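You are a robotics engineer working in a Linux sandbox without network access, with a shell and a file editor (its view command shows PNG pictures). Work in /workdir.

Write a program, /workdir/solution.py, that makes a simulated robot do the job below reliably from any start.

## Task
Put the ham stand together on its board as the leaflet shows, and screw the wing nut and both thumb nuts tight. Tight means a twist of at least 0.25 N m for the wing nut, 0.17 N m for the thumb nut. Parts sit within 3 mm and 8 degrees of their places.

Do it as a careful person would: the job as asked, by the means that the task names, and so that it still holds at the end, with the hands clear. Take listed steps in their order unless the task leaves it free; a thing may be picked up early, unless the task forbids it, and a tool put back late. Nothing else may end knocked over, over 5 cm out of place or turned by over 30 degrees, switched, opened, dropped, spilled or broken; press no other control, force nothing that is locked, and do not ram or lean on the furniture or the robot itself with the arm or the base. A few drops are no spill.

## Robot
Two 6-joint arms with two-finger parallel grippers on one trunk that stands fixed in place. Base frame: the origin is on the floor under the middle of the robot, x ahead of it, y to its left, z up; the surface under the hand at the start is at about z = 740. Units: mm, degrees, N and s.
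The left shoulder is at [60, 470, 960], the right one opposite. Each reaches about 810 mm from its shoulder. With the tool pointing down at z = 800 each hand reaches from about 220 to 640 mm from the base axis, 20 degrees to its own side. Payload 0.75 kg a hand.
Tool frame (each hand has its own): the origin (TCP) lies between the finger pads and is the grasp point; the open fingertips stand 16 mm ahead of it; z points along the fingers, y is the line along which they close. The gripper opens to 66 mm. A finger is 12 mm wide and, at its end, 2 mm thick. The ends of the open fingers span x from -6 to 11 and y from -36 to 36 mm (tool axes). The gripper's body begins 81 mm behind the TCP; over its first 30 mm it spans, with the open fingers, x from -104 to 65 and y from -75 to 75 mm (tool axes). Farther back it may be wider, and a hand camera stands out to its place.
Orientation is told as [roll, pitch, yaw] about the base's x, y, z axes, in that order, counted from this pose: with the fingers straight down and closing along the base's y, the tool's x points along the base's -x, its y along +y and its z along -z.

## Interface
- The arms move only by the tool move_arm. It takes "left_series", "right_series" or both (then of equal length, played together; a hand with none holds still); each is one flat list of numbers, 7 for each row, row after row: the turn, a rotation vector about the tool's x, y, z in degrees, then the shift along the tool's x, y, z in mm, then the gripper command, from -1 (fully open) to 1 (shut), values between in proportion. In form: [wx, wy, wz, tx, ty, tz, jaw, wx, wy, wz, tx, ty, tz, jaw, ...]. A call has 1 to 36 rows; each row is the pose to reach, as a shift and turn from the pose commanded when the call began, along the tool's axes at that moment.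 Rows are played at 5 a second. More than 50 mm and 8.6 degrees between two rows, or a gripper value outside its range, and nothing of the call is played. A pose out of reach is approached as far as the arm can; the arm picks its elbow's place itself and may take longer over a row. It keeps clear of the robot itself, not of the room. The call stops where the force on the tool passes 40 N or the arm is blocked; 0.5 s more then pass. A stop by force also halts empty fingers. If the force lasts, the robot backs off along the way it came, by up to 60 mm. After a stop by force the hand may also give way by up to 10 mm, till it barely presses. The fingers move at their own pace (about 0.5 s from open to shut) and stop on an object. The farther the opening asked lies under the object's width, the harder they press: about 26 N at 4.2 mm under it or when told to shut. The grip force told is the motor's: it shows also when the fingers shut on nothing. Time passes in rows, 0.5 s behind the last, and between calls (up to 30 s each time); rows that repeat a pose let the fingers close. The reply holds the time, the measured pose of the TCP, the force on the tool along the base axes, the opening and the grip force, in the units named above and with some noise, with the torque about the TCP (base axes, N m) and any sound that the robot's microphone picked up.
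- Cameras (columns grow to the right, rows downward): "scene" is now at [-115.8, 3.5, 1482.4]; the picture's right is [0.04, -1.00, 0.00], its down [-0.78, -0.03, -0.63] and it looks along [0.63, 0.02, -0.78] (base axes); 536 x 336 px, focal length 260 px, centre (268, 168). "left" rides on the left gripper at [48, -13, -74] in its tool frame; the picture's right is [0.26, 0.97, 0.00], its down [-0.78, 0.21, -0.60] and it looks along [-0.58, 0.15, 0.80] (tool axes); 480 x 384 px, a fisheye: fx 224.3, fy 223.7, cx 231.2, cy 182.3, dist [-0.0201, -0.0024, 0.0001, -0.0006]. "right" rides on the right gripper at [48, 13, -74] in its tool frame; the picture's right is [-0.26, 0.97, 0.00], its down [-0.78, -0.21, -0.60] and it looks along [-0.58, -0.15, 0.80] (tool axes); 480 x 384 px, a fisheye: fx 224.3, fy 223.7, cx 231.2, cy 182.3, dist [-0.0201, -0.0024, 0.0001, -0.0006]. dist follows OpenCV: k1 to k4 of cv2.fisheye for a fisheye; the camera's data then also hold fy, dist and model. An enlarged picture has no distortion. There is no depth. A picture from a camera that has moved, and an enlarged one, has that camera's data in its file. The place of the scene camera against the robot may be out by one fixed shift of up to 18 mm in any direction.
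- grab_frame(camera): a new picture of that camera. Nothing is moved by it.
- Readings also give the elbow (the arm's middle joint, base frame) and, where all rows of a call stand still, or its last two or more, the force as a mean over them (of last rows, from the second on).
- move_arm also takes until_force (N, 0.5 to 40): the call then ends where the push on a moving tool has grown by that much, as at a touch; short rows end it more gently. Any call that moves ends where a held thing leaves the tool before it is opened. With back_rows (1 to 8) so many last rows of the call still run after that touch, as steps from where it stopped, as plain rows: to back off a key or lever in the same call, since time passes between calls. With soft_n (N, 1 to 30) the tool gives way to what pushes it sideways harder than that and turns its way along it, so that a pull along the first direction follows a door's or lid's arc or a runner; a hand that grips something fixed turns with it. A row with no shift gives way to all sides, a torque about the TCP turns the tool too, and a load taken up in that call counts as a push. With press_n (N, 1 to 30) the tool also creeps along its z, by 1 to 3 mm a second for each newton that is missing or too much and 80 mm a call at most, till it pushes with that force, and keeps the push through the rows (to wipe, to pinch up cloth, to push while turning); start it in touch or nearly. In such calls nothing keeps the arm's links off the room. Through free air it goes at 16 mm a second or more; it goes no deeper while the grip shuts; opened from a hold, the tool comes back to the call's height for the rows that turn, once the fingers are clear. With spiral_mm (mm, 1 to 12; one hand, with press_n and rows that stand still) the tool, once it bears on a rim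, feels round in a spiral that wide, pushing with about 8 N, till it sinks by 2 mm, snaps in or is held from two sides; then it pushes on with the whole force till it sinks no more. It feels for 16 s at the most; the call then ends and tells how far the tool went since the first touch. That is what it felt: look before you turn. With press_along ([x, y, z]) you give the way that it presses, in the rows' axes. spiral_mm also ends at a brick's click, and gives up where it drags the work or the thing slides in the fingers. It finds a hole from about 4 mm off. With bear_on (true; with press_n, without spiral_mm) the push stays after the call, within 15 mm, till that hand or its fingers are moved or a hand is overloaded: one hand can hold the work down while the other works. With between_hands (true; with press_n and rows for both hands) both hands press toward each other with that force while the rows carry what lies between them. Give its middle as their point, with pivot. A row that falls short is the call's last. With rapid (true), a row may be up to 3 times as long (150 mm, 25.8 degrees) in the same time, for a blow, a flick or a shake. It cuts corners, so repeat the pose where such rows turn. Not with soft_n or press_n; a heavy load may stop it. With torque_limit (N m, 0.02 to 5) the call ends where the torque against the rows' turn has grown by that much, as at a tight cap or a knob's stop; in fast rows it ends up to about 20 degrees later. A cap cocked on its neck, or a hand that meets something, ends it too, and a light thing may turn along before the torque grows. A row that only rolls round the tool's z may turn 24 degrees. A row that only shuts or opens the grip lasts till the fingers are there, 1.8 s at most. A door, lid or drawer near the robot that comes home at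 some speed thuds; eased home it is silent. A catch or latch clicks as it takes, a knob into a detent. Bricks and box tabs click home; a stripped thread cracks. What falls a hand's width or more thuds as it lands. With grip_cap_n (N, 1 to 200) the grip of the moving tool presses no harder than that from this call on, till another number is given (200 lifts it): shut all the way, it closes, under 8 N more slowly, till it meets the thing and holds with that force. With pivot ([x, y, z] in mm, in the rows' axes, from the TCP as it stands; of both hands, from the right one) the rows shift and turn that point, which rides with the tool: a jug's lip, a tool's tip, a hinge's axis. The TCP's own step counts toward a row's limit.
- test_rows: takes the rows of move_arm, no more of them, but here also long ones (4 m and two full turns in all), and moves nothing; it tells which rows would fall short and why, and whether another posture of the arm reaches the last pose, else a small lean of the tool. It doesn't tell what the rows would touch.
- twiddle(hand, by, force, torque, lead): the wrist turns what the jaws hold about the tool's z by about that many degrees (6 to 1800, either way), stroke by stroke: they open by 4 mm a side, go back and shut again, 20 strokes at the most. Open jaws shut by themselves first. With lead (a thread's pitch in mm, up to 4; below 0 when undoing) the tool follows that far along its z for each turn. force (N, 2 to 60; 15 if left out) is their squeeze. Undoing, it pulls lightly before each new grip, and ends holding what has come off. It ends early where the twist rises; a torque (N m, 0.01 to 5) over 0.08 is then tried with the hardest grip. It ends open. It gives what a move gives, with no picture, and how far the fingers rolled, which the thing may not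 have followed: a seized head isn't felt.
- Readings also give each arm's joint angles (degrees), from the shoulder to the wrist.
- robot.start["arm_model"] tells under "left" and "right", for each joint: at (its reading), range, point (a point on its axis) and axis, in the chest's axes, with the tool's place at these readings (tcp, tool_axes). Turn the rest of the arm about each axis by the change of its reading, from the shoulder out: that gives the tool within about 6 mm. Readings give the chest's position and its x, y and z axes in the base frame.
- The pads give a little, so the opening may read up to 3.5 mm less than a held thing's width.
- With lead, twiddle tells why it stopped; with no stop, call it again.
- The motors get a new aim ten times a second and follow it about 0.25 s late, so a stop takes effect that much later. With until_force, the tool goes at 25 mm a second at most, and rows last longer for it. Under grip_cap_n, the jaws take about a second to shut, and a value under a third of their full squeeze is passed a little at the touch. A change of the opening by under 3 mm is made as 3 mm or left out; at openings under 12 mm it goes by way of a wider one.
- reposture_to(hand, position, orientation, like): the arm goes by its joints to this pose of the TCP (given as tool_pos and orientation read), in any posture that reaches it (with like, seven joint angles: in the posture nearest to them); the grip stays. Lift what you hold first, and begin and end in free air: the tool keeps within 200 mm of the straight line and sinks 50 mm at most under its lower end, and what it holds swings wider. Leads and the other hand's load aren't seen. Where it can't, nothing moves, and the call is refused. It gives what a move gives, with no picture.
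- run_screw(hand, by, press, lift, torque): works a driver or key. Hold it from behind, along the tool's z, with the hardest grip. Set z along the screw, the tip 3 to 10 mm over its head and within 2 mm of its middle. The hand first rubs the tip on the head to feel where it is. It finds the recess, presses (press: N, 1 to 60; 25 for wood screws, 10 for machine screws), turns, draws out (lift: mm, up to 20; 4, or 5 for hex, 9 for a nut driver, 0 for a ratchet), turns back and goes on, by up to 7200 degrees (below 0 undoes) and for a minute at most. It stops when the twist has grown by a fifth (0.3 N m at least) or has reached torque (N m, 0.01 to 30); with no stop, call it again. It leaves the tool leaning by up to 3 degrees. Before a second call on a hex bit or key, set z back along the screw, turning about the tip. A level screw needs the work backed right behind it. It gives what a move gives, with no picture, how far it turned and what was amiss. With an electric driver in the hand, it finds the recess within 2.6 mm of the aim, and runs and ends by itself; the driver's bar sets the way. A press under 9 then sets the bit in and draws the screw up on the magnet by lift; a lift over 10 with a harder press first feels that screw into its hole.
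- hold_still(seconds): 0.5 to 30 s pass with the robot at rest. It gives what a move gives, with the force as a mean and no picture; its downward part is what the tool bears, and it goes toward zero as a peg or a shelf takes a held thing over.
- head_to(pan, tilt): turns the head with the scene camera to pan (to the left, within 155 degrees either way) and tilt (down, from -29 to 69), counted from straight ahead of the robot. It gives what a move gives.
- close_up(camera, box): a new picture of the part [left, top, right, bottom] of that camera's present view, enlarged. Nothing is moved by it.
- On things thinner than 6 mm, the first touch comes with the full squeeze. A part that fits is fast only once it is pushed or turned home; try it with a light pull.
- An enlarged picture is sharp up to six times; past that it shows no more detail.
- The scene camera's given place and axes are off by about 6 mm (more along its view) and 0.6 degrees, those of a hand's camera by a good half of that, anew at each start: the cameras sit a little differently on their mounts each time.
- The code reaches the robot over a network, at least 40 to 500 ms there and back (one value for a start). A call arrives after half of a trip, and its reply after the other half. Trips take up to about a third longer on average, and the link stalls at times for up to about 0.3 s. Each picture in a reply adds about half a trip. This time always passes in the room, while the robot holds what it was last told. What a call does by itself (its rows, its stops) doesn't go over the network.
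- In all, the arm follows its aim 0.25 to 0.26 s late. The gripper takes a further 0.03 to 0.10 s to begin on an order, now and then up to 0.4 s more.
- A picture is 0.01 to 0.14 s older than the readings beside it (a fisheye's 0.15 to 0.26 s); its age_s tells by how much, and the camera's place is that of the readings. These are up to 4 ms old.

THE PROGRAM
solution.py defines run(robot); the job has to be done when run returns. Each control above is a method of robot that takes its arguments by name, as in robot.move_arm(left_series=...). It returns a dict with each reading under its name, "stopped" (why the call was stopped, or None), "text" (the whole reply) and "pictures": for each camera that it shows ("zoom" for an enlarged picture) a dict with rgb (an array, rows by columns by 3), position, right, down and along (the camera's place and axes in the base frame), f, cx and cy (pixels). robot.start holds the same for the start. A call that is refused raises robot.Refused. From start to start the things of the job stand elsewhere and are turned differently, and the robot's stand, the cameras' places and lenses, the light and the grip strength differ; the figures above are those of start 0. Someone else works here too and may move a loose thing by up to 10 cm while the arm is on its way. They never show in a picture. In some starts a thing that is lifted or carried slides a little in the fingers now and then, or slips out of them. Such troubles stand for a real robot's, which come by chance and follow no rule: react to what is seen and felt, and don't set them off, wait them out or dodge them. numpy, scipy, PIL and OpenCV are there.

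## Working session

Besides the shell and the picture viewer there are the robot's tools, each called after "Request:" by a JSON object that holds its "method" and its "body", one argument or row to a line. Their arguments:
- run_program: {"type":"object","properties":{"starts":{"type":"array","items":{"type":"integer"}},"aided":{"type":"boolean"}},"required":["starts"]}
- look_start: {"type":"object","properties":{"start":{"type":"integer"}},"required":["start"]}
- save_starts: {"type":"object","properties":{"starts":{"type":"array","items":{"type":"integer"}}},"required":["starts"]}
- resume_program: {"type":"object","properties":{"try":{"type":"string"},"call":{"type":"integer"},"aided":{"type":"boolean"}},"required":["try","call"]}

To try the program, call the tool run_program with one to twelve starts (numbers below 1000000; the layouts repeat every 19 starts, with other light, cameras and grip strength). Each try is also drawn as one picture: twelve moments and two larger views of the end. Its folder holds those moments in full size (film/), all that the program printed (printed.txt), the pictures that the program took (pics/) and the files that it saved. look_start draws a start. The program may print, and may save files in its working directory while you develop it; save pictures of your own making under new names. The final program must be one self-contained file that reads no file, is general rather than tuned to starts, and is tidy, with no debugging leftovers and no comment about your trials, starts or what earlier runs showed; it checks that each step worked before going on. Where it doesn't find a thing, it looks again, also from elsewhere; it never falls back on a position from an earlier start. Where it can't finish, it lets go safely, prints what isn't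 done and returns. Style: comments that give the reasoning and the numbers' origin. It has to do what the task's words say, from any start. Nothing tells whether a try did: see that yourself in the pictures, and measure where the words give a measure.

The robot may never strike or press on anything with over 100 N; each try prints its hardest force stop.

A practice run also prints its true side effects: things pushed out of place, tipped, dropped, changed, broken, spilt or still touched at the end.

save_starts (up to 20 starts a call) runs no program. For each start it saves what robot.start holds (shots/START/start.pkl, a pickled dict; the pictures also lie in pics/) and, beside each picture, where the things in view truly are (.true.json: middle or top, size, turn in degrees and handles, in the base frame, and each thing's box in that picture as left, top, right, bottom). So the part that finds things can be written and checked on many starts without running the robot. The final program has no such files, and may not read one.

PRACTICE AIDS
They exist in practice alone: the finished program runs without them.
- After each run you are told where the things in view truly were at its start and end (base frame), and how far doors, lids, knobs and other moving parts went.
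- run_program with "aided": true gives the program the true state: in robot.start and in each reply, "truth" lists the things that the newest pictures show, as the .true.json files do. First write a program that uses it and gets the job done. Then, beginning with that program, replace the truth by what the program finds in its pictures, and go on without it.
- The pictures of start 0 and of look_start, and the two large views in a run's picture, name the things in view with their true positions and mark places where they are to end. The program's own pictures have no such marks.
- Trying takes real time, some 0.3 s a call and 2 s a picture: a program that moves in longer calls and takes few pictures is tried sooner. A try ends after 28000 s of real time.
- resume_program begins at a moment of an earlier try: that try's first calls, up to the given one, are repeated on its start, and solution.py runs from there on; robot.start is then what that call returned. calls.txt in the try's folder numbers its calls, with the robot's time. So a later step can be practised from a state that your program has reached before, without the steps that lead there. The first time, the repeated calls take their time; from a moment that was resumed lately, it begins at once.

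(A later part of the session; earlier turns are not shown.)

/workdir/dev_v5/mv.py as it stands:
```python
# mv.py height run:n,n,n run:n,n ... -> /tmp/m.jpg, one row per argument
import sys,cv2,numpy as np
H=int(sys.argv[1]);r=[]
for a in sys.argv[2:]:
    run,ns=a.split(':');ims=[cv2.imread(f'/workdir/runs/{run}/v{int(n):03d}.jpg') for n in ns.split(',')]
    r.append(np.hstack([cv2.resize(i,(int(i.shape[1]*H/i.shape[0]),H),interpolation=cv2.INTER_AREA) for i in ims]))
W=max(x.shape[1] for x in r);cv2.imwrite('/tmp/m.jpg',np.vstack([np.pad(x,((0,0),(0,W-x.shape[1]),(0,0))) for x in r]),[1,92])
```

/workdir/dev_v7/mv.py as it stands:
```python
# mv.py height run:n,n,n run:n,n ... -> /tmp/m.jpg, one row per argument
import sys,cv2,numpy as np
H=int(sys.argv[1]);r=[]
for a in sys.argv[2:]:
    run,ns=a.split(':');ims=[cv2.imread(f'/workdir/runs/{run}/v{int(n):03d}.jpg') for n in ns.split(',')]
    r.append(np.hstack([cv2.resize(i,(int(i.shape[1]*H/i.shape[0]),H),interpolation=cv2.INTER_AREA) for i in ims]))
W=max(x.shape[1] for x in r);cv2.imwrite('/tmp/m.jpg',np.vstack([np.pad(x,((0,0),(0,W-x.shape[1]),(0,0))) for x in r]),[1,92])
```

```bash
cd /workdir/dev; cat b_shapes.py; cat f_plan.py
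```

```text
# The parts, in mm, as measured in enlarged pictures. Each has its origin in the
# middle of its underside, z up. All holes are 1 to 1.3 mm wider in radius than
# their pins, except those of the nuts; the pins' tips are tapered by 1 to 1.5 mm.
BOARD_TOP, ROD_TOP = 30.0, 208.0
ROD_X, SOCKET_X, RING_X, GAP_X, PINS_X = -165.0, -80.0, -10.0, 62.0, 150.0
TRAY_FLOOR = 6.0


def board_shape():
    s = Shape()
    s.box((-219.5, 219.5), (-74.5, 74.5), (2, BOARD_TOP - 0.5), slack=1.0)
    for wall, slack in ((0, 0.1), (2.1, 0.3)):
        s.rectangle((ROD_X - 29.75 + wall, ROD_X + 29.75 - wall), (wall - 24.8, 24.8 - wall), BOARD_TOP + 11, slack)
    for r in (26.1, 31):
        s.circle(RING_X, 0, BOARD_TOP + 6.5, r)
    for x in (PINS_X - 35, PINS_X + 35):
        s.post(x, 0, (BOARD_TOP, BOARD_TOP + 13.7), 3.9)
        s.circle(x, 0, BOARD_TOP + 15.7, 2.45)
    s.post(ROD_X, 0, (BOARD_TOP, ROD_TOP - 3), 3.9)
    s.circle(ROD_X, 0, ROD_TOP, 2.9)
    return s


def cradle_shape():
    s = Shape()
    s.box((-47, 47), (-12.1, 12.1), (0, 10), slack=0.1)
    for k in (-1, 1):
        s.circle(35 * k, 0, 10, 5)
        profile = ((12.1, 9.8), (45.1, 39.5), (47, 36.8), (14, 7.1))
        s.solid([(x, k * y, z) for x in (-22, 22) for y, z in profile], slack=0.15)
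    return s


def dish_shape():
    s = Shape()
    s.post(0, 0, (0, 20), (24.3, 29.35))
    for z, r, slack in ((20, 29.35, 0.1), (20, 26.7, 0.1), (0, 24.3, 0.4)):
        s.circle(0, 0, z, r, slack)
    return s


def upright_shape():
    s = Shape()
    s.box((-25, 25), (-20, 20), (0, 140), slack=0.15)
    s.circle(0, 0, 140, 5.25)
    for x in (-16, 16):
        s.post(x, 0, (140, 150), 4)
        s.circle(x, 0, 152, 2.5)
    return s


def arm_shape():
    s = Shape()
    s.box((-90, 90), (-20, 20), (0, 20), slack=0.1)
    for x, r in ((-31, 4.6), (-15, 5.1), (1, 4.6)):
        s.circle(x, 0, 20, r)
    s.rectangle((62, 78), (-8, 8), 20, slack=0.3)
    return s


def wing_nut_shape():
    s = Shape()
    s.post(0, 0, (0, 12), 8.5)
    for z, r, slack in ((12, 8.5, 0.1), (12, 4.3, 0.1), (0, 8.5, 0.4)):
        s.circle(0, 0, z, r, slack)
    profile = ((7, 12), (14, 20), (20.5, 16), (20.5, 9), (16, 5), (7, 3))
    for k in (-1, 1):
        s.solid([(k * x, y, z) for y in (-1.6, 1.6) for x, z in profile], slack=0.4)
    return s


def yoke_shape():
    s = Shape()
    s.box((-6, 6), (-6, 6), (0, 18))
    s.box((-7.6, 7.6), (-42, 42), (18, 26), slack=0.4)
    for y in (-36, 36):
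        s.post(0, y, (26, 80), 5.5)
        s.circle(0, y, 80, 5.5)
        s.post(0, y, (80, 102), 3)
        s.circle(0, y, 104, 2.05)
    return s


def bar_shape():
    s = Shape()
    s.box((-48, 48), (-10, 10), (0, 12), slack=0.15)
    for x in (-36, 36):
        s.circle(x, 0, 12, 4.1)
    return s


def thumb_nut_shape():
    s = Shape()
    s.post(0, 0, (0, 12), 12.3, slack=0.3)
    for z, r, slack in ((12, 12.3, 0.2), (12, 3.2, 0.1), (0, 12.3, 0.4)):
        s.circle(0, 0, z, r, slack)
    return s


def tray_shape():
    s = Shape()
    s.box((-119, 119), (-99, 99), (0, TRAY_FLOOR))
    for k in (-1, 1):
        s.box((114 * k, 120 * k), (-100, 100), (0, 12))
        s.box((-120, 120), (94 * k, 100 * k), (0, 12))
    s.rectangle((-118, 118), (-98, 98), 12, slack=1.5)
    return s


class Kind:
    """What a part looks like. period: the turn after which it looks the same.
    tint: its colour at the probes against the table's, see View.tints."""

    def __init__(self, name, shape, period, probes, tint, tint_spread=(0.35, 0.07, 0.09)):
        self.name, self.shape, self.period = name, shape, period * DEG
        self.probes, self.tint, self.tint_spread = np.array(probes, float), tint, tint_spread
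        corners = np.vstack(shape.corners)
        self.radius, self.height = norm(corners[:, :2]).max(), corners[:, 2].max()
        self.is_small = self.radius < 25

    def resting(self, tilt):
        """Its pose when tilted by this rotation vector, in degrees, with its lowest corner on the ground."""
        R = rot(np.radians(tilt))
        return pose(UP * -(np.vstack(self.shape.corners) @ R[2]).min(), R)


def ring_of(r, z):
    return [(r * np.cos(a), r * np.sin(a), z) for a in np.arange(6) * np.pi / 3]


METAL = (0.45, 0.09, 0.1)   # bare metal mirrors its surroundings, so its tint varies more
TRAY = Kind("tray", tray_shape(), 180, list(itertools.product((-105, 0, 105), (-85, 85), [6])), (0.1, -0.29, -0.2))
BOARD = Kind("board", board_shape(), 360, list(itertools.product((-205, -80, 70, 205), (-60, 60), [BOARD_TOP])),
             (-0.22, 0.15, 0.16))
CRADLE = Kind("cradle", cradle_shape(), 180, [(-20, 0, 10), (0, 0, 10), (20, 0, 10), (0, 30, 26), (0, -30, 26)],
              (-0.5, -0.08, -0.24), METAL)
DISH = Kind("dish", dish_shape(), 0, ring_of(15, 20), (-0.66, 0.41, 0.08))
UPRIGHT = Kind("upright", upright_shape(), 180, [(0, 0, z) for z in (20, 50, 80, 110)], (-1.2, 0.14, 0.05))
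ARM = Kind("arm", arm_shape(), 360, list(itertools.product((-75, -20, 45), (-12, 12), [20])), (-0.34, 0.16, 0.19))
WING_NUT = Kind("wing nut", wing_nut_shape(), 180, ring_of(6.4, 12), (-0.2, -0.18, -0.25), METAL)
YOKE = Kind("yoke", yoke_shape(), 180, list(itertools.product([0], (-36, 36), (40, 65))), (-0.19, -0.18, -0.14), METAL)
BAR = Kind("clamp bar", bar_shape(), 180, [(x, 0, 12) for x in (-24, -8, 8, 24)], (-0.85, -0.16, -0.32))
THUMB_NUT = Kind("thumb nut", thumb_nut_shape(), 0, ring_of(7.5, 12), (-0.88, 0.15, 0.92), (0.55, 0.12, 0.3))
HOLDER = flat(-75, 25, 8)   # where the yoke's foot stands on its tray


# ---------------------------------------------------------------------------
# Keeping clear: points on the arm against the solids of everything else
# ---------------------------------------------------------------------------
def points_on_box(xs, ys, zs, step):
    axes = [np.linspace(min(a), max(a), int(abs(a[1] - a[0]) / step) + 2) for a in (xs, ys, zs)]
    points = np.array(list(itertools.product(*axes)))
    return points[((points == points.min(0)) | (points == points.max(0))).any(1)]


@functools.lru_cache(maxsize=64)
def points_on_shape(shape, step):
    """Points along every line between two corners of each solid."""
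    points = []
    for corners in shape.corners:
        for a, b in itertools.combinations(corners, 2):
            points += list(np.linspace(a, b, int(norm(a - b) / step) + 2))
    points = np.array(points)
    return points[np.unique((points / (0.7 * step)).round(), axis=0, return_index=True)[1]]


BODY_POINTS = np.vstack([points_on_box(*box, 18) for box in GRIPPER_BOXES])


def gripper_spheres(opening):
    """Centres in the tool's axes and radii. The body keeps 6 mm more room than the fingers."""
    fingers = np.vstack([finger_corners(opening, side, (0, 4, 9, 15, 22, 30, 40, 50, 62, 75)) for side in (-1, 1)])
    fingers[:, 0] = np.clip(fingers[:, 0], -18, 18)
    fingers[:, 1] = np.clip(fingers[:, 1], -opening / 2 - 28, opening / 2 + 28)
    fingers = np.vstack([fingers, fingers * (0, 1, 1) + (PAD_X, 0, 0)])
    return np.vstack([fingers, BODY_POINTS]), np.r_[np.zeros(len(fingers)), np.full(len(BODY_POINTS), 6.0)]


def robot_body(shoulder):
    """The table, the arm's own foot, and the robot's deck with the room that test_rows keeps about it."""
    s = Shape()
    s.box((-500, 1500), (-1500, 1500), (0, TABLE_Z))
    s.box((-500, 172), (-700, 700), (0, 846))
    s.post(*shoulder[:2], (835, 900), 100, slack=0)
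    s.post(*shoulder[:2], (900, 1020), 65, slack=0)
    return Body(np.eye(4), s)


class Room:
    """What one arm, with this opening and this load, has to keep clear of."""

    def __init__(self, hand, bodies, opening, load=None):
        self.hand = hand
        self.points, self.radii = gripper_spheres(opening)
        if load is not None:
            self.points, self.radii = np.vstack([self.points, load]), np.r_[self.radii, np.zeros(len(load))]
        self.solids = []
        for body in [robot_body(hand.shoulder)] + list(bodies):
            for planes, corners in zip(body.shape.solids, body.shape.corners):
                corners = carry(body.T, corners)
                self.solids.append((planes @ inv(body.T), corners.min(0), corners.max(0)))
        self.low, self.high = (np.array([s[k] for s in self.solids]) for k in (1, 2))

    def gaps(self, q, within=30.0):
        """The room left toward each solid that is near, at these true joint angles."""
        frames = chain(self.hand.shoulder, q)
        forearm = carry(frames[2], np.outer(np.arange(50, 301, 25), (1, 0, 0)))
        points = np.vstack([carry(frames[-1], self.points), forearm])
        radii = np.r_[self.radii, np.full(len(forearm), 40.0)]
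        near = (self.low < points.max(0) + 40 + within).all(1) & (self.high > points.min(0) - 40 - within).all(1)
        gaps = [within]
        for k in np.flatnonzero(near):
            planes, low, high = self.solids[k]
            outside = norm(np.maximum(0, np.maximum(low - points, points - high))) - radii
            some = outside < within
            if some.any():
                by_planes = (points[some] @ planes[:, :3].T + planes[:, 3]).max(1) - radii[some]
                gaps.append(np.where(outside[some] + radii[some] > 0, np.maximum(by_planes, outside[some]), by_planes).min())
        return np.array(gaps)

    def crowding(self, T, rise):
        """The cost of coming down to a tool pose from rise mm above it; infinite on a touch."""
        cost = 0.0
        for lift in np.linspace(0, rise, int(rise / 35) + 2):
            gaps = self.gaps(joint_angles(self.hand.shoulder, shifted(T, UP * lift)), within=15.0)
            if gaps.min() < 0.7:
                return np.inf
            cost = max(cost, (6 / (gaps + 1) - 6 / 16).sum())
        return cost

    def route(self, start, goal, margin, scatter=0):
        """Joint angles from start to goal by way of raised and drawn-in poses, and of so many
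        poses scattered about those; or None."""
        shoulder, nodes = self.hand.shoulder, [start, goal]
        for q in (start, goal):
            T = chain(shoulder, q)[-1]
            inward = (shoulder - T[:3, 3]) * (1, 1, 0)
            for share, z in itertools.product((0, 0.07, 0.2, 0.45), (T[2, 3] + 30, T[2, 3] + 80, 980, 1060, 1140)):
                if z > T[2, 3] - 40:
                    nodes.append(joint_angles(shoulder, shifted(T, inward * share + UP * (z - T[2, 3]))))
            nodes += [joint_angles(shoulder, T @ pose(UP * -back)) for back in (40, 80)]
        random = np.random.default_rng(scatter)
        nodes += [np.clip(q + random.normal(0, 2.5 * JOINT_PACE), LOWEST + DEG, HIGHEST - DEG)
                  for q in random.choice(nodes, scatter)]
        nodes = nodes[:2] + [q for q in nodes[2:] if joint_margin(q) > 0 and self.gaps(q).min() > margin]
        at_ends = [self.gaps(q).min() for q in (start, goal)]
        cost = norm((np.array(nodes)[:, None] - nodes) * (3, 3, 2, 1, 1, 0.5)) + 0.15
        cost[1], cost[:, 0] = np.inf, np.inf
        clear = set()

        def is_clear(a, b):
            path = joint_line(nodes[a], nodes[b], 1.6)
            for k in sorted(range(len(path)), key=lambda k: k % 4):
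                # Next to a tight end the way need be no wider than it is there.
                needed = min(margin, *(room - 1 + abs(path[k] - q).max() / DEG for room, q in zip(at_ends, (start, goal))))
                if self.gaps(path[k], margin + 1).min() < needed:
                    return False
            return True

        while True:
            total, before = dijkstra(np.where(np.isinf(cost), 0, cost), indices=0, return_predecessors=True)
            if np.isinf(total[1]):
                return None
            way = [1]
            while way[0]:
                way.insert(0, before[way[0]])
            for edge in zip(way, way[1:]):
                if edge not in clear and not is_clear(*edge):
                    cost[edge] = np.inf
                    break
                clear.add(edge)
            else:
                return [nodes[k] for k in way]


# ---------------------------------------------------------------------------
# Grips. The jaws always close level; the tool may lean about that line.
# ---------------------------------------------------------------------------
HOVER = 12.0            # a part is aimed from so far above what it is to meet
LOOK_HEIGHT = 30.0      # the hand looks at a thing from so far above the end of its way


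class Grip:
    def __init__(self, point, closing, width, lean, beyond, top, cost=0.0, pad_x=PAD_X, skew=0):
        """The pads meet the part at point, with the fingertips so far beyond it. There the
        part reaches up to top. A tool that comes askew by some degrees squares the part up."""
        R = rot(UP * (closing - 90) * DEG) @ DOWN @ rot((0, lean * DEG, 0))
        self.contact = np.array([pad_x, 0, FINGERTIP - beyond])
        self.pose = pose(np.array(point) - R @ self.contact, R)
        tips = carry(self.pose, finger_corners(width, 1, [0]))
        self.pose = shifted(self.pose, UP * max(0.0, 2.5 - tips[:, 2].min()))     # a leaning finger dips one corner
        self.skew = pose(self.contact, rot((skew * DEG, 0, 0))) @ pose(-self.contact)
        self.width, self.lean = width, lean
        self.opening = min(FULL_OPENING, max(width + 14, 30))
        self.rise = top + 8 - carry(self.pose, UP * FINGERTIP)[2]   # lifts the fingers clear of the part
        # A positive lean puts the hand's camera on top, where it sees what lies below.
        self.cost = cost + abs(lean) / (25 if lean > 0 else 12)

    def onto(self, T):
        """The tool's pose as it takes a part that lies at T."""
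        return T @ self.pose @ self.skew

    def can_close(self, tool, bodies):
        """Whether the fingertips meet nothing else, such as a tray's rim, on their way to the part."""
        points = carry(tool, [corner for opening in np.arange(self.width, self.opening, 3)
                              for side in (-1, 1) for corner in finger_corners(opening, side, (0, 4))])
        return all(body.shape.distance(carry(inv(body.T), points)).min() > 0.3 for body in bodies)

    def dearer(self, by, opening=None):
        twin = copy.copy(self)
        twin.cost, twin.opening = self.cost + by, opening or self.opening
        return twin


def grips(points, closings, width, leans, beyond, top, **more):
    found = [Grip(p, c, width, lean, beyond, top, **more) for p in points for c in closings for lean in leans]
    return found + [g.dearer(1.0, width + 8) for g in found if width + 8 < g.opening]     # for tight places


def askew(point, width, beyond, top):
    """Grips across a long part that keep the gripper's body off whatever stands beside it."""
    return [g for skew in (-11, 11) for g in grips([point], ACROSS, width, [0], beyond, top, cost=3.0, skew=skew)]


NUT_X = 2.5     # a nut is held near the tool's axis, but well off the pads' edge
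ALONG, ACROSS, ALL_ROUND = (0, 180), (90, 270), range(0, 360, 15)
SLIGHT, STEEP = (0, 12, -12, 24, -24, 36), (0, 15, 30, 45, 55, 65, 75, -20, -40)
GRIPS = {
    CRADLE: grips([(0, 21, 16), (0, -21, 16)], ALONG, 44, SLIGHT, 8, 34)
    + grips([(31, 0, 7), (-31, 0, 7)], ACROSS, 24, SLIGHT, 4, 20, cost=1.0),
    DISH: grips([(0, 0, 19)], ALL_ROUND, 58, SLIGHT, 9, 20),
    UPRIGHT: grips([(0, 0, 122)], ACROSS, 40, STEEP, 14, 152) + grips([(0, 0, 122)], ALONG, 50, STEEP, 14, 152, cost=0.5),
    ARM: grips([(0, 0, 11)], ACROSS, 40, SLIGHT, 8, 20) + askew((0, 0, 14), 40, 7, 26),
    WING_NUT: grips([(0, 0, 7)], ACROSS, 17, SLIGHT, 4.5, 20, pad_x=NUT_X)
    + grips([(0, 0, 10)], ACROSS, 17, SLIGHT, 2.5, 20, cost=3.0, pad_x=NUT_X)
    + grips([(0, 0, 13)], ALONG, 41, SLIGHT, 7, 20, cost=1.0)
    + grips([(16.5, 0, 13), (-16.5, 0, 13)], ACROSS, 3.2, SLIGHT + (-36,), 5, 20, cost=3.0),
    # Low on its post the yoke stays in the fingers even if it slides. From straight above they would hide it.
    YOKE: [g for z in (48, 64) for leans, cost in (((30, 45, 55, 65, 75), 0.0), ((15,), 1.5), ((0, -20, -40), 4.0))
           for g in grips([(0, 36, z), (0, -36, z)], (70, 90, 110, 250, 270, 290), 11, leans, 10, 104, cost=cost + z / 8 - 6)]
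    + grips([(0, 0, 23)], ALONG, 15, [0], 3, 30),
    BAR: grips([(0, 0, 7)], ACROSS, 20, SLIGHT, 4.5, 12)
    + grips([(-18, 0, 7), (18, 0, 7)], ACROSS, 20, SLIGHT, 4.5, 12, cost=1.5)
    + grips([(0, 0, 10)], ACROSS, 20, [0], 2.5, 12, cost=4.0)       # above a tray's rim
    + askew((0, 0, 9), 20, 4, 16),
    THUMB_NUT: grips([(0, 0, 7)], ALL_ROUND, 24, SLIGHT, 4.5, 12, pad_x=NUT_X)
    + grips([(0, 0, 10)], ALL_ROUND, 24, [0], 2.5, 12, cost=4.0, pad_x=NUT_X),
}
# The board is drawn along by the foot of its rod and by a pin.
ROD_GRIPS = [g for z in (70, 90) for g in grips([(ROD_X, 0, z)], ALL_ROUND, 8, (55, -45, -55), 17, z + 8, cost=z / 20 - 3.5)]
PIN_GRIPS = grips([(PINS_X - 35, 0, 39), (PINS_X + 35, 0, 39)], ALL_ROUND, 8, (0, 15, 30), 5.5, 46)


def turned_variants(kind, T):
    """All poses in which the part looks as it does at T."""
    period = kind.period or 30 * DEG
    return [T @ flat(yaw=k * period) for k in range(round(2 * np.pi / period))]


def strain(hand, T, rise):
    """The cost of the postures at a tool pose and rise mm above it; infinite out of reach."""
    margin = min(joint_margin(joint_angles(hand.shoulder, shifted(T, UP * lift))) for lift in (0, rise))
    if margin < 0:
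        return np.inf
    failures = sum(mm < 3.5 and degrees < 11 for mm, degrees in (gap(T, other) for other in hand.shunned))
    return 2 * max(0.0, 1 - margin / (20 * DEG)) + 3 * failures


class Transfer:
    """A hand and a grip that take a thing to a target pose."""

    def __init__(self, cost, hand, grip, target):
        self.cost, self.hand, self.grip, self.target = cost, hand, grip, target
        self.to_seat, self.troubles = False, 0

    def turn(self, yaw):
        """Go along with a turn of the thing's own axes."""
        self.grip = copy.copy(self.grip)
        self.grip.pose = flat(yaw=-yaw) @ self.grip.pose

    def send_back(self, thing):
        self.target, self.to_seat = thing.origin, False


def plan_transfer(hands, shape, choices, source, targets, lift, bodies):
    """The cheapest Transfer to one of the targets, coming down from lift mm above; or None."""
    def tool(grip, T):
        return grip.onto(T) if T is source else T @ grip.pose

    options = []
    for hand in hands:
        if max(norm(T[:3, 3] - hand.shoulder) for T in (source, targets[0])) > 950:
            continue
        for grip in choices:
            first = grip.cost + strain(hand, tool(grip, source), grip.rise + LOOK_HEIGHT)
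            if first < np.inf:
                options += [Transfer(first + strain(hand, tool(grip, T), max(lift, grip.rise)), hand, grip, T)
                            for T in targets]
    best, rooms, at_source = None, {}, {}

    def crowding(hand, grip, T):
        key = hand, grip.opening, id(T)
        if key not in rooms:
            rooms[key] = Room(hand, bodies + [Body(T, shape)], grip.opening)
        cost = rooms[key].crowding(tool(grip, T), grip.rise + LOOK_HEIGHT)
        return cost if cost < np.inf and grip.can_close(tool(grip, T), bodies) else np.inf

    for option in sorted(options, key=lambda o: o.cost):
        limit = best.cost if best else np.inf
        if option.cost + 1.0 >= limit:      # the ground under the fingertips alone costs that much
            break
        key = option.hand, option.grip
        if key not in at_source:
            at_source[key] = crowding(*key, source)
        option.cost += at_source[key]
        if option.cost < limit:
            option.cost += crowding(*key, option.target)
            best = option if option.cost < limit else best
    return best


def vantage(room, point, distance, bearing=0.0):
    """A tool pose from which the hand's camera sees a point from above and from about
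    this distance; bearing turns the line of sight from the arm's own direction."""
    hand, options = room.hand, []
    ahead = np.arctan2(*(point - hand.shoulder)[1::-1])
    for turn, lean, stretch in itertools.product((0, -25, 25), (0, 15, 30, 45), (1, 1.3, 1.7, 2.2)):
        R = rot(UP * (ahead + (bearing + turn) * DEG)) @ DOWN @ rot((0, -lean * DEG, 0))
        # The point shows above the fingers in the picture, where they hide nothing.
        T = pose(point - R @ (hand.mount[:3, 3] + stretch * distance * np.array([-0.2, 0, 0.98])), R)
        options.append((strain(hand, T, 0) + abs(turn) / 25 + lean / 30 + 3 * (stretch - 1), T))
    for cost, T in sorted(options, key=lambda o: o[0]):
        if cost < np.inf and room.gaps(joint_angles(hand.shoulder, T), 46).min() > 45:
            return T
    return None
```

```bash
cd /workdir; python3 dev/mv.py 420 034_start104:289,293; sed -n 865,905p runs/034_start104/log.txt | cut -c1-140 | grep -E "right|bar"; cat dev/a_geom.py | sed -n 1,400p
```

```text
 703 1201.1  2136   fetch clamp bar right lean 12 w 20 cost 5.60 [ 376. -333.  744.] to [326. -48. 769.]
 704 1207.0  2140     travel right [ 372. -344.  810.] via 0 18
 706 1211.4  2144       v375 right 0.44 clamp bar:156:0.44 moved [4.99 0.88]
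 706 1211.4  2144       v376 right 0.47 clamp bar:200:0.47 moved [7.98 1.23]
 706 1211.4  2144   TROUBLE the clamp bar is out of sight ['fetch', 'take', 'close_in', 'behold']
 709 1215.7  2148     travel right [ 250. -560. 1100.] via 0 18
 722 1220.2  2165     find clamp bar 0.58 40
 723 1220.2  2169       v383 scene 0.47 clamp bar:91:0.47 moved [0.12 0.37]
 723 1220.2  2169     find clamp bar 0.56 40
 724 1220.2  2170       v384 scene 0.48 clamp bar:91:0.48 moved [0.24 0.35]
 724 1220.2  2170     find clamp bar 0.53 40
 725 1220.2  2171       v385 scene 0.47 clamp bar:94:0.47 moved [0.61 0.26]
 725 1220.2  2171     find clamp bar 0.52 40
 726 1220.2  2172       v386 scene 0.47 clamp bar:91:0.47 moved [0.21 0.14]
 726 1220.2  2172     find clamp bar 0.52 40
 727 1220.2  2173       v387 scene 0.47 clamp bar:91:0.47 moved [0.38 0.15]
 727 1220.2  2173     found clamp bar False [ 376. -333.  744.]
 728 1220.2  2175       v388 scene 0.92 board:45:0.95 dish:49:1.00 upright:67:0.98 arm:196:0.97 wing nut:82:0.79 yoke:208:0.89 moved [0.09 0
 728 1220.2  2175     travel right [ 295. -313.  921.] via 0 18
 730 1234.6  2186     travel right [ 501. -314.  921.] via 0 18
 732 1245.2  2202     find clamp bar 0.51 38
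 732 1245.2  2202     find clamp bar 0.48 38
 732 1245.2  2202     travel right [ 284. -513.  921.] via 0 18
 734 1256.0  2213     find clamp bar 0.68 6
 735 1256.0  2214       v390 right 0.64 clamp bar:119:0.64 moved [0.86 3.8 ]
 735 1256.0  2214   searched clamp bar [ 381. -332.  746.]
 735 1256.0  2216     travel right [ 401. -337.  825.] via 0 18
 737 1262.2  2220       v391 right 0.48 clamp bar:134:0.48 moved [2.62 0.47]
 737 1262.2  2221       v392 right 0.48 clamp bar:134:0.48 moved [5.23 1.04]
 737 1262.2  2221   TROUBLE no hand can take the clamp bar to its place []
import collections
import contextlib
import copy
import functools
import itertools

import cv2
import numpy as np
from scipy.sparse.csgraph import dijkstra
from scipy.spatial import ConvexHull
from scipy.spatial.transform import Rotation

DEG = np.pi / 180
UP = np.array([0.0, 0.0, 1.0])
TABLE_Z = 740.0


# ---------------------------------------------------------------------------
# Poses: 4 x 4 matrices, mm and radians
# ---------------------------------------------------------------------------
def pose(p=(0, 0, 0), R=None):
    T = np.eye(4)
    T[:3, 3] = p
    if R is not None:
        T[:3, :3] = R
    return T


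def rot(vector):
    return cv2.Rodrigues(np.asarray(vector, float))[0]


def rotvec(R):
    return Rotation.from_matrix(R[:3, :3]).as_rotvec()


def flat(x=0.0, y=0.0, z=0.0, yaw=0.0):
    """The pose of something that stands upright."""
    return pose((x, y, z), rot(UP * yaw))


def inv(T):
    return pose(-T[:3, :3].T @ T[:3, 3], T[:3, :3].T)


def carry(T, points):
    return np.asarray(points, float) @ T[:3, :3].T + T[:3, 3]


def shifted(T, by):
    return pose(by) @ T


def yaw_of(T):
    return np.arctan2(T[1, 0], T[0, 0])


def tilt_of(T):
    return np.arccos(np.clip(T[2, 2], -1, 1))


def wrap(angle, period=2 * np.pi):
    return (angle + period / 2) % period - period / 2


def norm(v):
    return np.linalg.norm(v, axis=-1)


def between(A, B, share):
    return pose(A[:3, 3] + share * (B[:3, 3] - A[:3, 3]), A[:3, :3] @ rot(share * rotvec(inv(A) @ B)))


def gap(A, B):
    """Distance in mm and angle in degrees between two poses."""
    return norm(A[:3, 3] - B[:3, 3]), norm(rotvec(inv(A) @ B)) / DEG


def adjoint(T):
    """Takes a small motion (shift, turn) in the axes of T to the base frame."""
    A = np.zeros((6, 6))
    A[:3, :3] = A[3:, 3:] = T[:3, :3]
    A[:3, 3:] = np.cross(T[:3, 3], T[:3, :3].T).T
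    return A


def motion_of(point):
    """Takes a small motion in the base frame to the shift of this point."""
    return np.c_[np.eye(3), np.cross(point, np.eye(3))]


def spread(xy, z, tilt, yaw):
    """Six standard deviations of a pose, given in mm and degrees."""
    return np.array([xy, xy, z, tilt * DEG, tilt * DEG, yaw * DEG])


# ---------------------------------------------------------------------------
# Shapes: convex solids (they hide and they collide) and the edges a camera sees
# ---------------------------------------------------------------------------
class Shape:
    """Each edge carries a slack: how far, in mm, it may show off its drawn place."""

    def __init__(self):
        self.solids, self.corners = [], []
        self.lines, self.circles, self.mantles = [], [], []

    def solid(self, points, slack=None):
        """The hull of these points; with a slack, its creases are edges too."""
        points = np.array(points, float)
        hull = ConvexHull(points)
        self.solids.append(np.unique(hull.equations.round(4), axis=0))
        self.corners.append(points[hull.vertices])
        if slack:
            for i, near in enumerate(hull.neighbors):
                for k, j in enumerate(near):
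                    if i < j and hull.equations[i, :3] @ hull.equations[j, :3] < 0.98:
                        self.line(*points[np.delete(hull.simplices[i], k)], slack)

    def box(self, xs, ys, zs, slack=None):
        self.solid(list(itertools.product(xs, ys, zs)), slack)

    def line(self, a, b, slack=0.1):
        self.lines.append([*a, *b, slack])

    def rectangle(self, xs, ys, z, slack=0.1):
        for x in xs:
            self.line((x, ys[0], z), (x, ys[1], z), slack)
        for y in ys:
            self.line((xs[0], y, z), (xs[1], y, z), slack)

    def circle(self, x, y, z, r, slack=0.1):
        self.circles.append((x, y, z, r, slack))

    def post(self, x, y, zs, rs, slack=0.15):
        """An upright cylinder or cone; its outline depends on the viewpoint."""
        rs = np.broadcast_to(rs, 2)
        self.solid([(x + r * np.cos(a), y + r * np.sin(a), z)
                    for z, r in zip(zs, rs) for a in np.arange(12) * np.pi / 6])
        if slack:
            self.mantles.append((x, y, *zs, *rs, slack))

    def edges(self, eye, step):
        """Points on the edges as seen from eye: place, direction, slack."""
        lines = list(self.lines)
        for x, y, z0, z1, r0, r1, slack in self.mantles:
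            d = eye - (x, y, z0)
            lean = (r0 + (r1 - r0) * d[2] / (z1 - z0)) / np.hypot(d[0], d[1])
            for side in (-1, 1) if abs(lean) < 0.9 else ():
                a = np.arctan2(d[1], d[0]) + side * np.arccos(lean)
                c, s = np.cos(a), np.sin(a)
                lines.append([x + r0 * c, y + r0 * s, z0, x + r1 * c, y + r1 * s, z1, slack])
        rows = [np.zeros((0, 7))]
        for line in np.array(lines):
            a, d = line[:3], line[3:6] - line[:3]
            n = int(round(norm(d) / (step * max(1.0, 2 * line[6]))))
            if n:
                t = (np.arange(n)[:, None] + 0.5) / n
                rows.append(np.c_[a + t * d, np.tile([*d / norm(d), line[6]], (n, 1))])
        for x, y, z, r, slack in self.circles:
            n = max(8, int(9 * r / step))
            a = np.arange(n) * 2 * np.pi / n
            c, s, one = np.cos(a), np.sin(a), np.ones(n)
            rows.append(np.c_[x + r * c, y + r * s, z * one, -s, c, 0 * one, slack * one])
        rows = np.vstack(rows)
        return rows[:, :3], rows[:, 3:6], rows[:, 6]

    def hides(self, eye, points, grown):
        """Which lines of sight pass through the solids, each grown by so many mm."""
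        hidden = np.zeros(len(points), bool)
        for planes in self.solids:
            start = planes[:, :3] @ eye + planes[:, 3] - grown
            rate = (points - eye) @ planes[:, :3].T
            t = -start / np.where(abs(rate) < 1e-9, 1e-9, rate)
            enter = np.where(rate <= -1e-9, t, 0).max(1)
            leave = np.where(rate > -1e-9, t, 1).min(1)
            hidden |= enter < np.minimum(leave, 1)
        return hidden

    def distance(self, points):
        """A lower bound of each point's distance from the solids."""
        return np.min([(points @ s[:, :3].T + s[:, 3]).max(1) for s in self.solids], axis=0)
```

View /tmp/m.jpg

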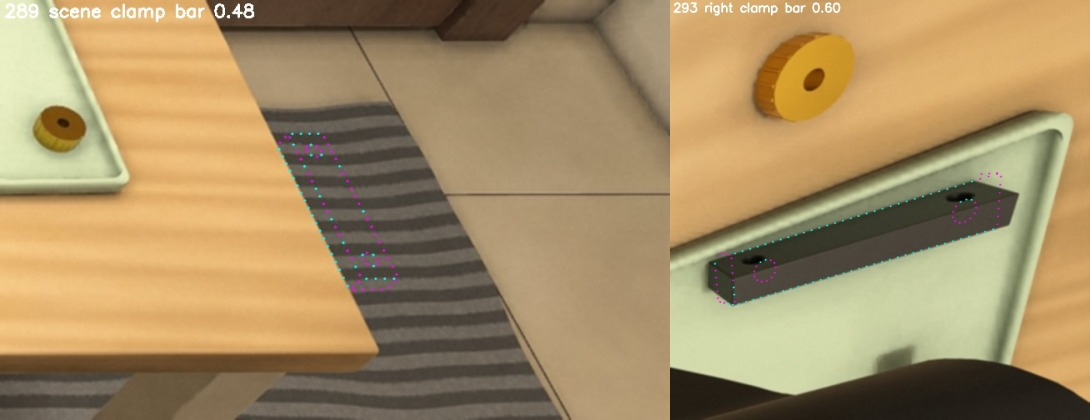

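```bash
cd /workdir; cat dev/c_vision.py; grep -n "report\|dish" runs/034_start103/log.txt | tail -22 | cut -c1-170
```

```text
# ---------------------------------------------------------------------------
# Belief: one Gaussian over small corrections to all poses (a Kalman filter).
# Cameras, arms and parts are all off by more than the holes allow; what counts
# is their relative pose, which the shared covariance keeps exact.
# ---------------------------------------------------------------------------
class Belief:
    def __init__(self):
        self.cov = np.zeros((0, 0))
        self.members = []

    def enrol(self, member, sigma):
        first = len(self.cov)
        self.cov = np.pad(self.cov, (0, len(sigma)))
        member.belief, member.at = self, np.arange(first, len(self.cov))
        self.cov[member.at, member.at] = np.square(sigma)
        self.members.append(member)

    def save(self):
        return [m.value for m in self.members], self.cov.copy()

    def restore(self, saved, change=None):
        self.cov = saved[1].copy()
        for member, value in zip(self.members, saved[0]):
            member.value = value
            if change is not None:
                member.nudge(change[member.at])

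    def fade(self, at, keep, sigma):
        """These states keep only a share of what was known and gain fresh doubt."""
        scale = np.ones(len(self.cov))
        scale[at] = keep
        self.cov *= np.outer(scale, scale)
        self.cov[at, at] += np.square(sigma)

    def measure(self, rows, misses, sigma):
        """A linear measurement: rows @ correction should equal misses."""
        gain = self.cov @ rows.T @ np.linalg.inv(rows @ self.cov @ rows.T + np.diag(np.square(sigma)))
        self.restore(self.save(), gain @ misses)
        self.cov = self.cov - gain @ rows @ self.cov


class Frame:
    """A pose in the belief, given in its parent's axes (no parent: the base)."""
    veil = -0.25    # if it has a shape, that hides just what it covers

    def __init__(self, belief, value, sigma, parent=None):
        self.value, self.parent = value, parent
        belief.enrol(self, sigma)

    def nudge(self, d):
        self.value = self.value @ pose(d[:3], rot(d[3:]))

    @property
    def T(self):
        return self.parent.T @ self.value if self.parent else self.value

    def jacobian(self):
        """The frame's small motion in the base frame for each state."""
        J = self.parent.jacobian() if self.parent else np.zeros((6, len(self.belief.cov)))
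        J[:, self.at] += adjoint(self.T)
        return J

    def loosen(self, sigma, about=None):
        """Add doubt along the frame's own axes, or those of a pose in its parent."""
        A = np.eye(6) if about is None else adjoint(inv(self.value) @ about)
        self.belief.cov[np.ix_(self.at, self.at)] += A * np.square(sigma) @ A.T

    def doubt(self, other, point):
        """The largest standard deviation of a point of this frame against another frame."""
        J = motion_of(point) @ (self.jacobian() - other.jacobian())
        return np.sqrt(max(0.0, np.linalg.eigvalsh(J @ self.belief.cov @ J.T)[-1]))

    def put(self, T, sigma, parent=None):
        """Forget the old pose: the frame is about at T in this parent."""
        self.value, self.parent = T, parent
        self.belief.fade(self.at, 0.0, sigma)

    def turn(self, yaw):
        """Turn the frame's own axes about z."""
        self.value = self.value @ flat(yaw=yaw)
        A = np.eye(len(self.belief.cov))
        A[np.ix_(self.at, self.at)] = adjoint(flat(yaw=-yaw))
        self.belief.cov = A @ self.belief.cov @ A.T

    def ride(self, parent):
        """Stay where it is, but go with another parent from now on."""
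        T, J = self.T, self.jacobian()
        self.value, self.parent = (inv(parent.T) @ T if parent else T), parent
        A = np.eye(len(self.belief.cov))
        A[self.at] = adjoint(inv(T)) @ (J - parent.jacobian() if parent else J)
        self.belief.cov = A @ self.belief.cov @ A.T


# ---------------------------------------------------------------------------
# Pictures, and fitting the shapes' edges to them
# ---------------------------------------------------------------------------
BINS = 8            # edge directions told apart in the coarse search
HALF_EDGE = 0.035   # brightness step per pixel, relative, that counts as half an edge
STRAIN_COST = 0.003 # a fit three standard deviations off the belief has to match 3 % more edges


def camera_pose(picture):
    R = np.c_[picture["right"], picture["down"], picture["along"]]
    return pose(picture["position"], Rotation.from_matrix(R).as_matrix())


class View:
    """A picture with its lens and the Frame of the camera that took it."""

    def __init__(self, picture, camera):
        self.camera = camera
        self.f = np.array([picture["f"], picture.get("fy", picture["f"])])
        self.centre = np.array([picture["cx"], picture["cy"]]) - 0.5
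        self.fisheye = picture["dist"] if picture.get("model") == "fisheye" else None
        self.rgb = cv2.GaussianBlur(picture["rgb"].astype(np.float32), (0, 0), 0.8)
        self.size = np.array(self.rgb.shape[1::-1])
        self.responses = {}

    def pixels(self, points):
        """Points in the camera's axes to columns and rows."""
        xy, z = points[..., :2], points[..., 2:]
        if self.fisheye is None:
            return self.centre + self.f * xy / np.maximum(z, 1.0)
        r = norm(xy)[..., None] + 1e-9
        angle = np.minimum(np.arctan2(r, z), 1.5)
        bent = angle * (1 + sum(k * angle ** (2 * i + 2) for i, k in enumerate(self.fisheye)))
        return self.centre + self.f * bent * xy / r

    def project(self, points):
        return self.pixels(carry(inv(self.camera.T), points))

    def contains(self, uv, margin=4):
        inside = ((uv > margin) & (uv < self.size - 1 - margin)).all(-1)
        if self.fisheye is not None:    # the lens's circle ends at about one radian
            inside &= norm((uv - self.centre) / self.f) < 0.98
        return inside

    def colour(self, uv):
        grid = uv.reshape(len(uv), -1, 2).astype(np.float32)
        found = cv2.remap(self.rgb, grid, None, cv2.INTER_LINEAR, borderMode=cv2.BORDER_REPLICATE)
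        return found.reshape(*uv.shape[:-1], 3)

    def response(self, reach):
        """For each direction, how well an edge shows within reach pixels, 0 to 1."""
        if 0 not in self.responses:
            gx, gy = (cv2.Sobel(self.rgb, cv2.CV_32F, *d, scale=1 / 8) for d in ((1, 0), (0, 1)))
            xx, yy, xy = (cv2.blur((a * b).sum(2), (3, 3)) for a, b in ((gx, gx), (gy, gy), (gx, gy)))
            step = np.sqrt(np.hypot(xx - yy, 2 * xy)) / (self.rgb.mean(2) + 25)
            angle = 0.5 * np.arctan2(2 * xy, xx - yy)
            self.responses[0] = np.array([
                step ** 2 / (step ** 2 + (1.5 * HALF_EDGE) ** 2) * np.cos(angle - np.float32(b * np.pi / BINS)) ** 8
                for b in range(BINS)])
        if reach not in self.responses:
            disc = cv2.getStructuringElement(cv2.MORPH_ELLIPSE, (2 * reach + 1,) * 2)
            self.responses[reach] = np.array([
                cv2.blur(cv2.dilate(r, disc), (reach | 1,) * 2) for r in self.responses[0]])
        return self.responses[reach]

    def score(self, uv, normals, reach):
        """The edge response under points (..., n, 2), for each point."""
        bins = np.round(np.arctan2(normals[:, 1], normals[:, 0]) * BINS / np.pi).astype(int) % BINS
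        u, v = np.moveaxis(np.clip(np.round(uv), 0, self.size - 1).astype(int), -1, 0)
        return self.response(reach)[bins, v, u]

    def crossings(self, uv, normals, reach):
        """Edges met along each normal: their offsets and their strengths, 0 to 1."""
        t = np.arange(-reach - 2, reach + 3)
        along = normals[:, None, ::-1] * (1, -1)
        line = uv[:, None] + t[:, None] * normals[:, None]
        profile = sum(self.colour(line + s * along) for s in (-1.5, 0, 1.5)) / 3
        slope = norm(profile[:, 2:] - profile[:, :-2]) / 2
        a, b, c = slope[:, :-2], slope[:, 1:-1], slope[:, 2:]
        peak = (b > a) & (b >= c)
        offset = t[2:-2] + np.where(peak, 0.5 * (a - c) / np.minimum(a - 2 * b + c, -1e-6), 0)
        step = b / (profile[:, 2:-2].mean(2) + 25)
        return offset, peak * step ** 3 / (step ** 3 + HALF_EDGE ** 3)


class Sighting:
    """The edge points of one thing that one view should show."""

    def __init__(self, view, thing, blockers):
        self.view, self.thing = view, thing
        eye = view.camera.T[:3, 3]
        own_eye = carry(inv(thing.T), eye)
        per_mm = view.f[0] / norm(own_eye - np.vstack(thing.shape.corners).mean(0))
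        points, tangents, slack = thing.shape.edges(own_eye, max(0.7, 6 / per_mm))
        shown = np.flatnonzero(view.contains(view.project(carry(thing.T, points))))
        for other in blockers:
            to_other = inv(other.T)
            grown = -0.25 if other is thing else other.veil
            shown = shown[~other.shape.hides(carry(to_other, eye), carry(to_other @ thing.T, points[shown]), grown)]
        self.points, self.tangents = points[shown], tangents[shown]
        self.noise = np.hypot(0.4, slack[shown] * per_mm)
        self.matched = np.zeros(len(shown))

    def linearise(self):
        """Pixels, edge normals, and how the pixels go with the states."""
        T, camera = self.thing.T, self.view.camera.T
        world = carry(T, self.points)
        seen = carry(inv(camera), world)
        self.uv = self.view.pixels(seen)
        by_shift = np.stack([(self.view.pixels(seen + 0.01 * axis) - self.uv) / 0.01 for axis in camera[:3, :3]], 2)
        along = np.einsum("nij,nj->ni", by_shift, self.tangents @ T[:3, :3].T)
        self.normals = along[:, ::-1] * (1, -1) / (norm(along)[:, None] + 1e-9)
        self.by_twist = np.concatenate([by_shift, np.cross(world[:, None], by_shift)], 2)
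        self.twist = self.thing.jacobian() - self.view.camera.jacobian()


def search_edges(belief, sightings, share, beam=40):
    """Coarse to fine, try corrections along the belief's most doubtful directions, out to this share
    of its doubt. Returns the few best that differ, and by how many pixels the belief may be off."""
    scale = np.sqrt(abs(np.diag(belief.cov))) + 1e-6
    values, vectors = np.linalg.eigh(belief.cov / np.outer(scale, scale))
    root = share * scale[:, None] * vectors * np.sqrt(np.maximum(values, 0))
    some = [slice(None, None, max(1, len(s.uv) // 120)) for s in sightings]
    flows = [s.by_twist[k] @ (s.twist @ root) for s, k in zip(sightings, some)]
    stack = np.concatenate(flows).reshape(-1, len(root))
    _, size, modes = np.linalg.svd(stack, full_matrices=False)
    size = size[:6] / np.sqrt(len(stack) / 2)       # pixels per standard deviation
    count = max(1, int((size > 1.0).sum()))
    size, modes = size[:count], modes[:count]
    flows = [(f @ modes.T).astype(np.float32) for f in flows]

    def axes(reach, limit):
        steps = [np.arange(-n, n + 1) for n in np.minimum(np.round(3.3 * size / (1.5 * reach)), limit)]
        return [s * 1.5 * reach / px for s, px in zip(steps, size)]

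    reach = 2
    while np.prod([len(a) for a in axes(reach, 99)]) > 8000:
        reach *= 2
    tried = np.array(list(itertools.product(*axes(reach, 99))), np.float32)
    while True:
        total = sum(s.view.score(s.uv[k] + np.tensordot(tried, f, (1, 2)), s.normals[k], reach).sum(1)
                    for s, k, f in zip(sightings, some, flows))
        merit = total / (len(stack) / 2) - STRAIN_COST * (tried ** 2).sum(1)
        tried = tried[np.argsort(-merit)[:beam]]
        if reach == 1:
            break
        reach //= 2
        around = np.array(list(itertools.product(*axes(reach, 1))), np.float32)
        tried = np.unique((tried[:, None] + around).reshape(-1, count).round(4), axis=0)
    chosen = []
    for trial in tried:
        if len(chosen) < 3 and all(norm((trial - other) * size) > 3 for other in chosen):
            chosen.append(trial)
    return [root @ modes.T @ trial for trial in chosen], size[0]


def draw_to_edges(belief, prior, change, sight):
    """From a first guess at the prior's correction, draw the edge points to the picture's
    edges, ever more choosily. Returns a merit, the correction, the doubt left and the sightings."""
    eye = np.eye(len(change))
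    for k, blur in enumerate((4, 3, 2.2, 1.6, 1.2, 0.9, 0.6, 0.5, 0.5)):
        belief.restore(prior, change)
        if k in (0, 4):
            sightings = sight()
        information, pull = 0 * eye, 0 * change
        for s in sightings:
            s.linearise()
            width = np.hypot(s.noise, blur)[:, None]
            offset, strength = s.view.crossings(s.uv, s.normals, int(min(14, 3 * width.max())))
            match = strength * np.exp(-0.5 * (offset / width) ** 2)
            total = match.sum(1) + 1e-9
            miss = (match * offset).sum(1) / total
            # Neighbouring points share their errors, so many count no more than 40.
            weight = total / (total + 0.3) / width[:, 0] ** 2 * min(1.0, 40 / len(miss))
            rows = np.einsum("ni,nij->nj", s.normals, s.by_twist)
            information += s.twist.T @ (rows.T * weight) @ rows @ s.twist
            pull += s.twist.T @ (rows.T @ (weight * miss))
            s.matched = np.minimum(1.0, 1.5 * match.max(1))
        posterior = np.linalg.solve(eye + prior[1] @ information, prior[1])
        pull += information @ change
        change = posterior @ pull
    strain = change @ (pull - information @ change)     # in the prior's standard deviations, squared
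    return support_of(sightings) - STRAIN_COST * strain, change, (posterior + posterior.T) / 2, sightings


def support_of(sightings):
    """The share of their edge points at which the picture shows an edge."""
    matched = np.concatenate([s.matched for s in sightings] + [[]])
    return matched.mean() if len(matched) >= 15 else 0.0


def fit_edges(belief, views, things, blockers):
    """Update the belief from views, and return the sightings. Edges that run side by side can
    hold a fit one edge off, so while the doubt is large the search is repeated about the best."""
    def sight():
        found = [s for s in (Sighting(v, t, blockers) for v in views for t in things) if len(s.points) >= 8]
        for s in found:
            s.linearise()
        return found

    prior = belief.save()
    best = -np.inf, np.zeros(len(prior[1])), prior[1], []
    for share in (1.0, 0.4, 0.15):
        about = best[1]
        belief.restore(prior, about)
        sightings = sight()
        guesses, pixels = search_edges(belief, sightings, share) if sightings else ([], 0)
        for guess in guesses:
            fit = draw_to_edges(belief, prior, about + guess, sight)
            best = fit if fit[0] > best[0] + 0.01 else best
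        if pixels < 6 or best[0] > 0.85:
            break
    belief.restore(prior, best[1])
    belief.cov = best[2]
    return best[3]
1058: 850 1813.7  2912       v392 left 0.84 board:72:0.74 dish:76:0.82 upright:10:0.84 arm:148:0.86 wing nut:77:0.76 yoke:144:0.88 clamp bar:67:0.84 thumb nut:125:0.89 mo
1064: 857 1826.7  2937       v393 left 0.87 board:68:0.76 dish:70:0.84 arm:142:0.86 wing nut:72:0.76 yoke:147:0.88 clamp bar:51:0.93 thumb nut:123:0.97 moved [0.93 0.1 ]
1070: 863 1840.1  2948       v394 left 0.86 board:72:0.73 dish:69:0.85 arm:150:0.88 wing nut:77:0.78 yoke:173:0.89 clamp bar:53:0.92 thumb nut:127:0.93 moved [0.35 0.05]
1074: 870 1850.7  2968       v395 left 0.88 board:73:0.69 dish:62:0.95 upright:29:0.89 arm:184:0.88 wing nut:107:0.78 yoke:163:0.87 clamp bar:121:0.94 thumb nut:153:0.96 
1079: 871 1850.7  2970   TRUTH drip dish [-10.9   1.5  40. ] 76.00 {'tilt': 0, 'foot_top_z': [770.0, 790.0]}
1090: 873 1856.7  2975       v397 left 0.81 board:131:0.80 dish:105:0.71 upright:82:0.92 arm:154:0.83 wing nut:94:0.73 yoke:98:0.89 clamp bar:127:0.69 thumb nut:82:0.96 t
1092: 875 1862.6  2980       v398 left 0.86 board:104:0.79 dish:94:0.79 upright:53:0.92 arm:139:0.86 wing nut:87:0.72 yoke:107:0.91 clamp bar:138:0.95 thumb nut:96:0.91 t
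1094: 877 1866.9  2984       v399 left 0.85 board:88:0.70 cradle:92:0.84 dish:63:0.82 upright:26:0.93 arm:114:0.95 wing nut:63:0.72 yoke:83:0.88 clamp bar:101:0.94 thumb 
1097: 882 1874.6  2996       v400 left 0.82 board:115:0.85 dish:101:0.72 upright:79:0.89 arm:145:0.88 wing nut:90:0.71 yoke:93:0.85 clamp bar:135:0.70 thumb nut:94:0.93 t
1101: 883 1874.6  2998   TRUTH drip dish [-10.9   1.5  40. ] 76.00 {'tilt': 0, 'foot_top_z': [770.0, 790.0]}
1110: 885 1882.5  3003       v401 scene 0.86 board:171:0.94 cradle:253:0.77 dish:108:0.94 moved [1.02 0.05]
1112: 885 1882.5  3003   report cradle 0.78 [-0.29 -0.4  -0.02] 0.06
1113: 886 1882.5  3004       v403 scene 0.87 board:258:0.93 cradle:167:0.76 dish:161:0.91 upright:92:0.84 arm:112:0.87 yoke:85:0.90 clamp bar:31:0.75 thumb nut:14:0.93 mo
1114: 886 1882.5  3004       v404 scene 0.92 dish:161:0.92 moved [0.05 0.07]
1115: 886 1882.5  3004   report dish 0.92 [-0.41  1.55 -0.02] 90.12
1116: 887 1882.5  3006       v405 scene 0.89 board:147:0.91 dish:68:0.93 upright:144:0.88 arm:219:0.92 wing nut:82:0.86 yoke:108:0.88 clamp bar:38:0.69 thumb nut:60:0.86 
1118: 887 1882.5  3006   report upright 0.87 [-0.62  1.46  0.04] 0.50
1119: 888 1882.5  3008       v407 scene 0.89 board:103:0.92 dish:74:0.95 upright:125:0.95 arm:219:0.91 wing nut:82:0.82 yoke:112:0.89 clamp bar:88:0.70 thumb nut:15:0.94 
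1121: 888 1882.5  3008   report arm 0.91 [0.38 0.08 0.3 ] 0.21
1122: 889 1882.5  3009       v409 scene 0.89 board:40:0.96 dish:49:1.00 upright:55:1.00 arm:192:0.92 wing nut:82:0.84 yoke:120:0.87 clamp bar:87:0.73 thumb nut:70:0.90 th
1124: 889 1882.5  3009   report yoke 0.88 [-0.46 -0.24  0.16] 0.49
1128: 890 1882.5  3011   report clamp bar 0.84 [-0.07  0.18 -0.23] 2.42
```

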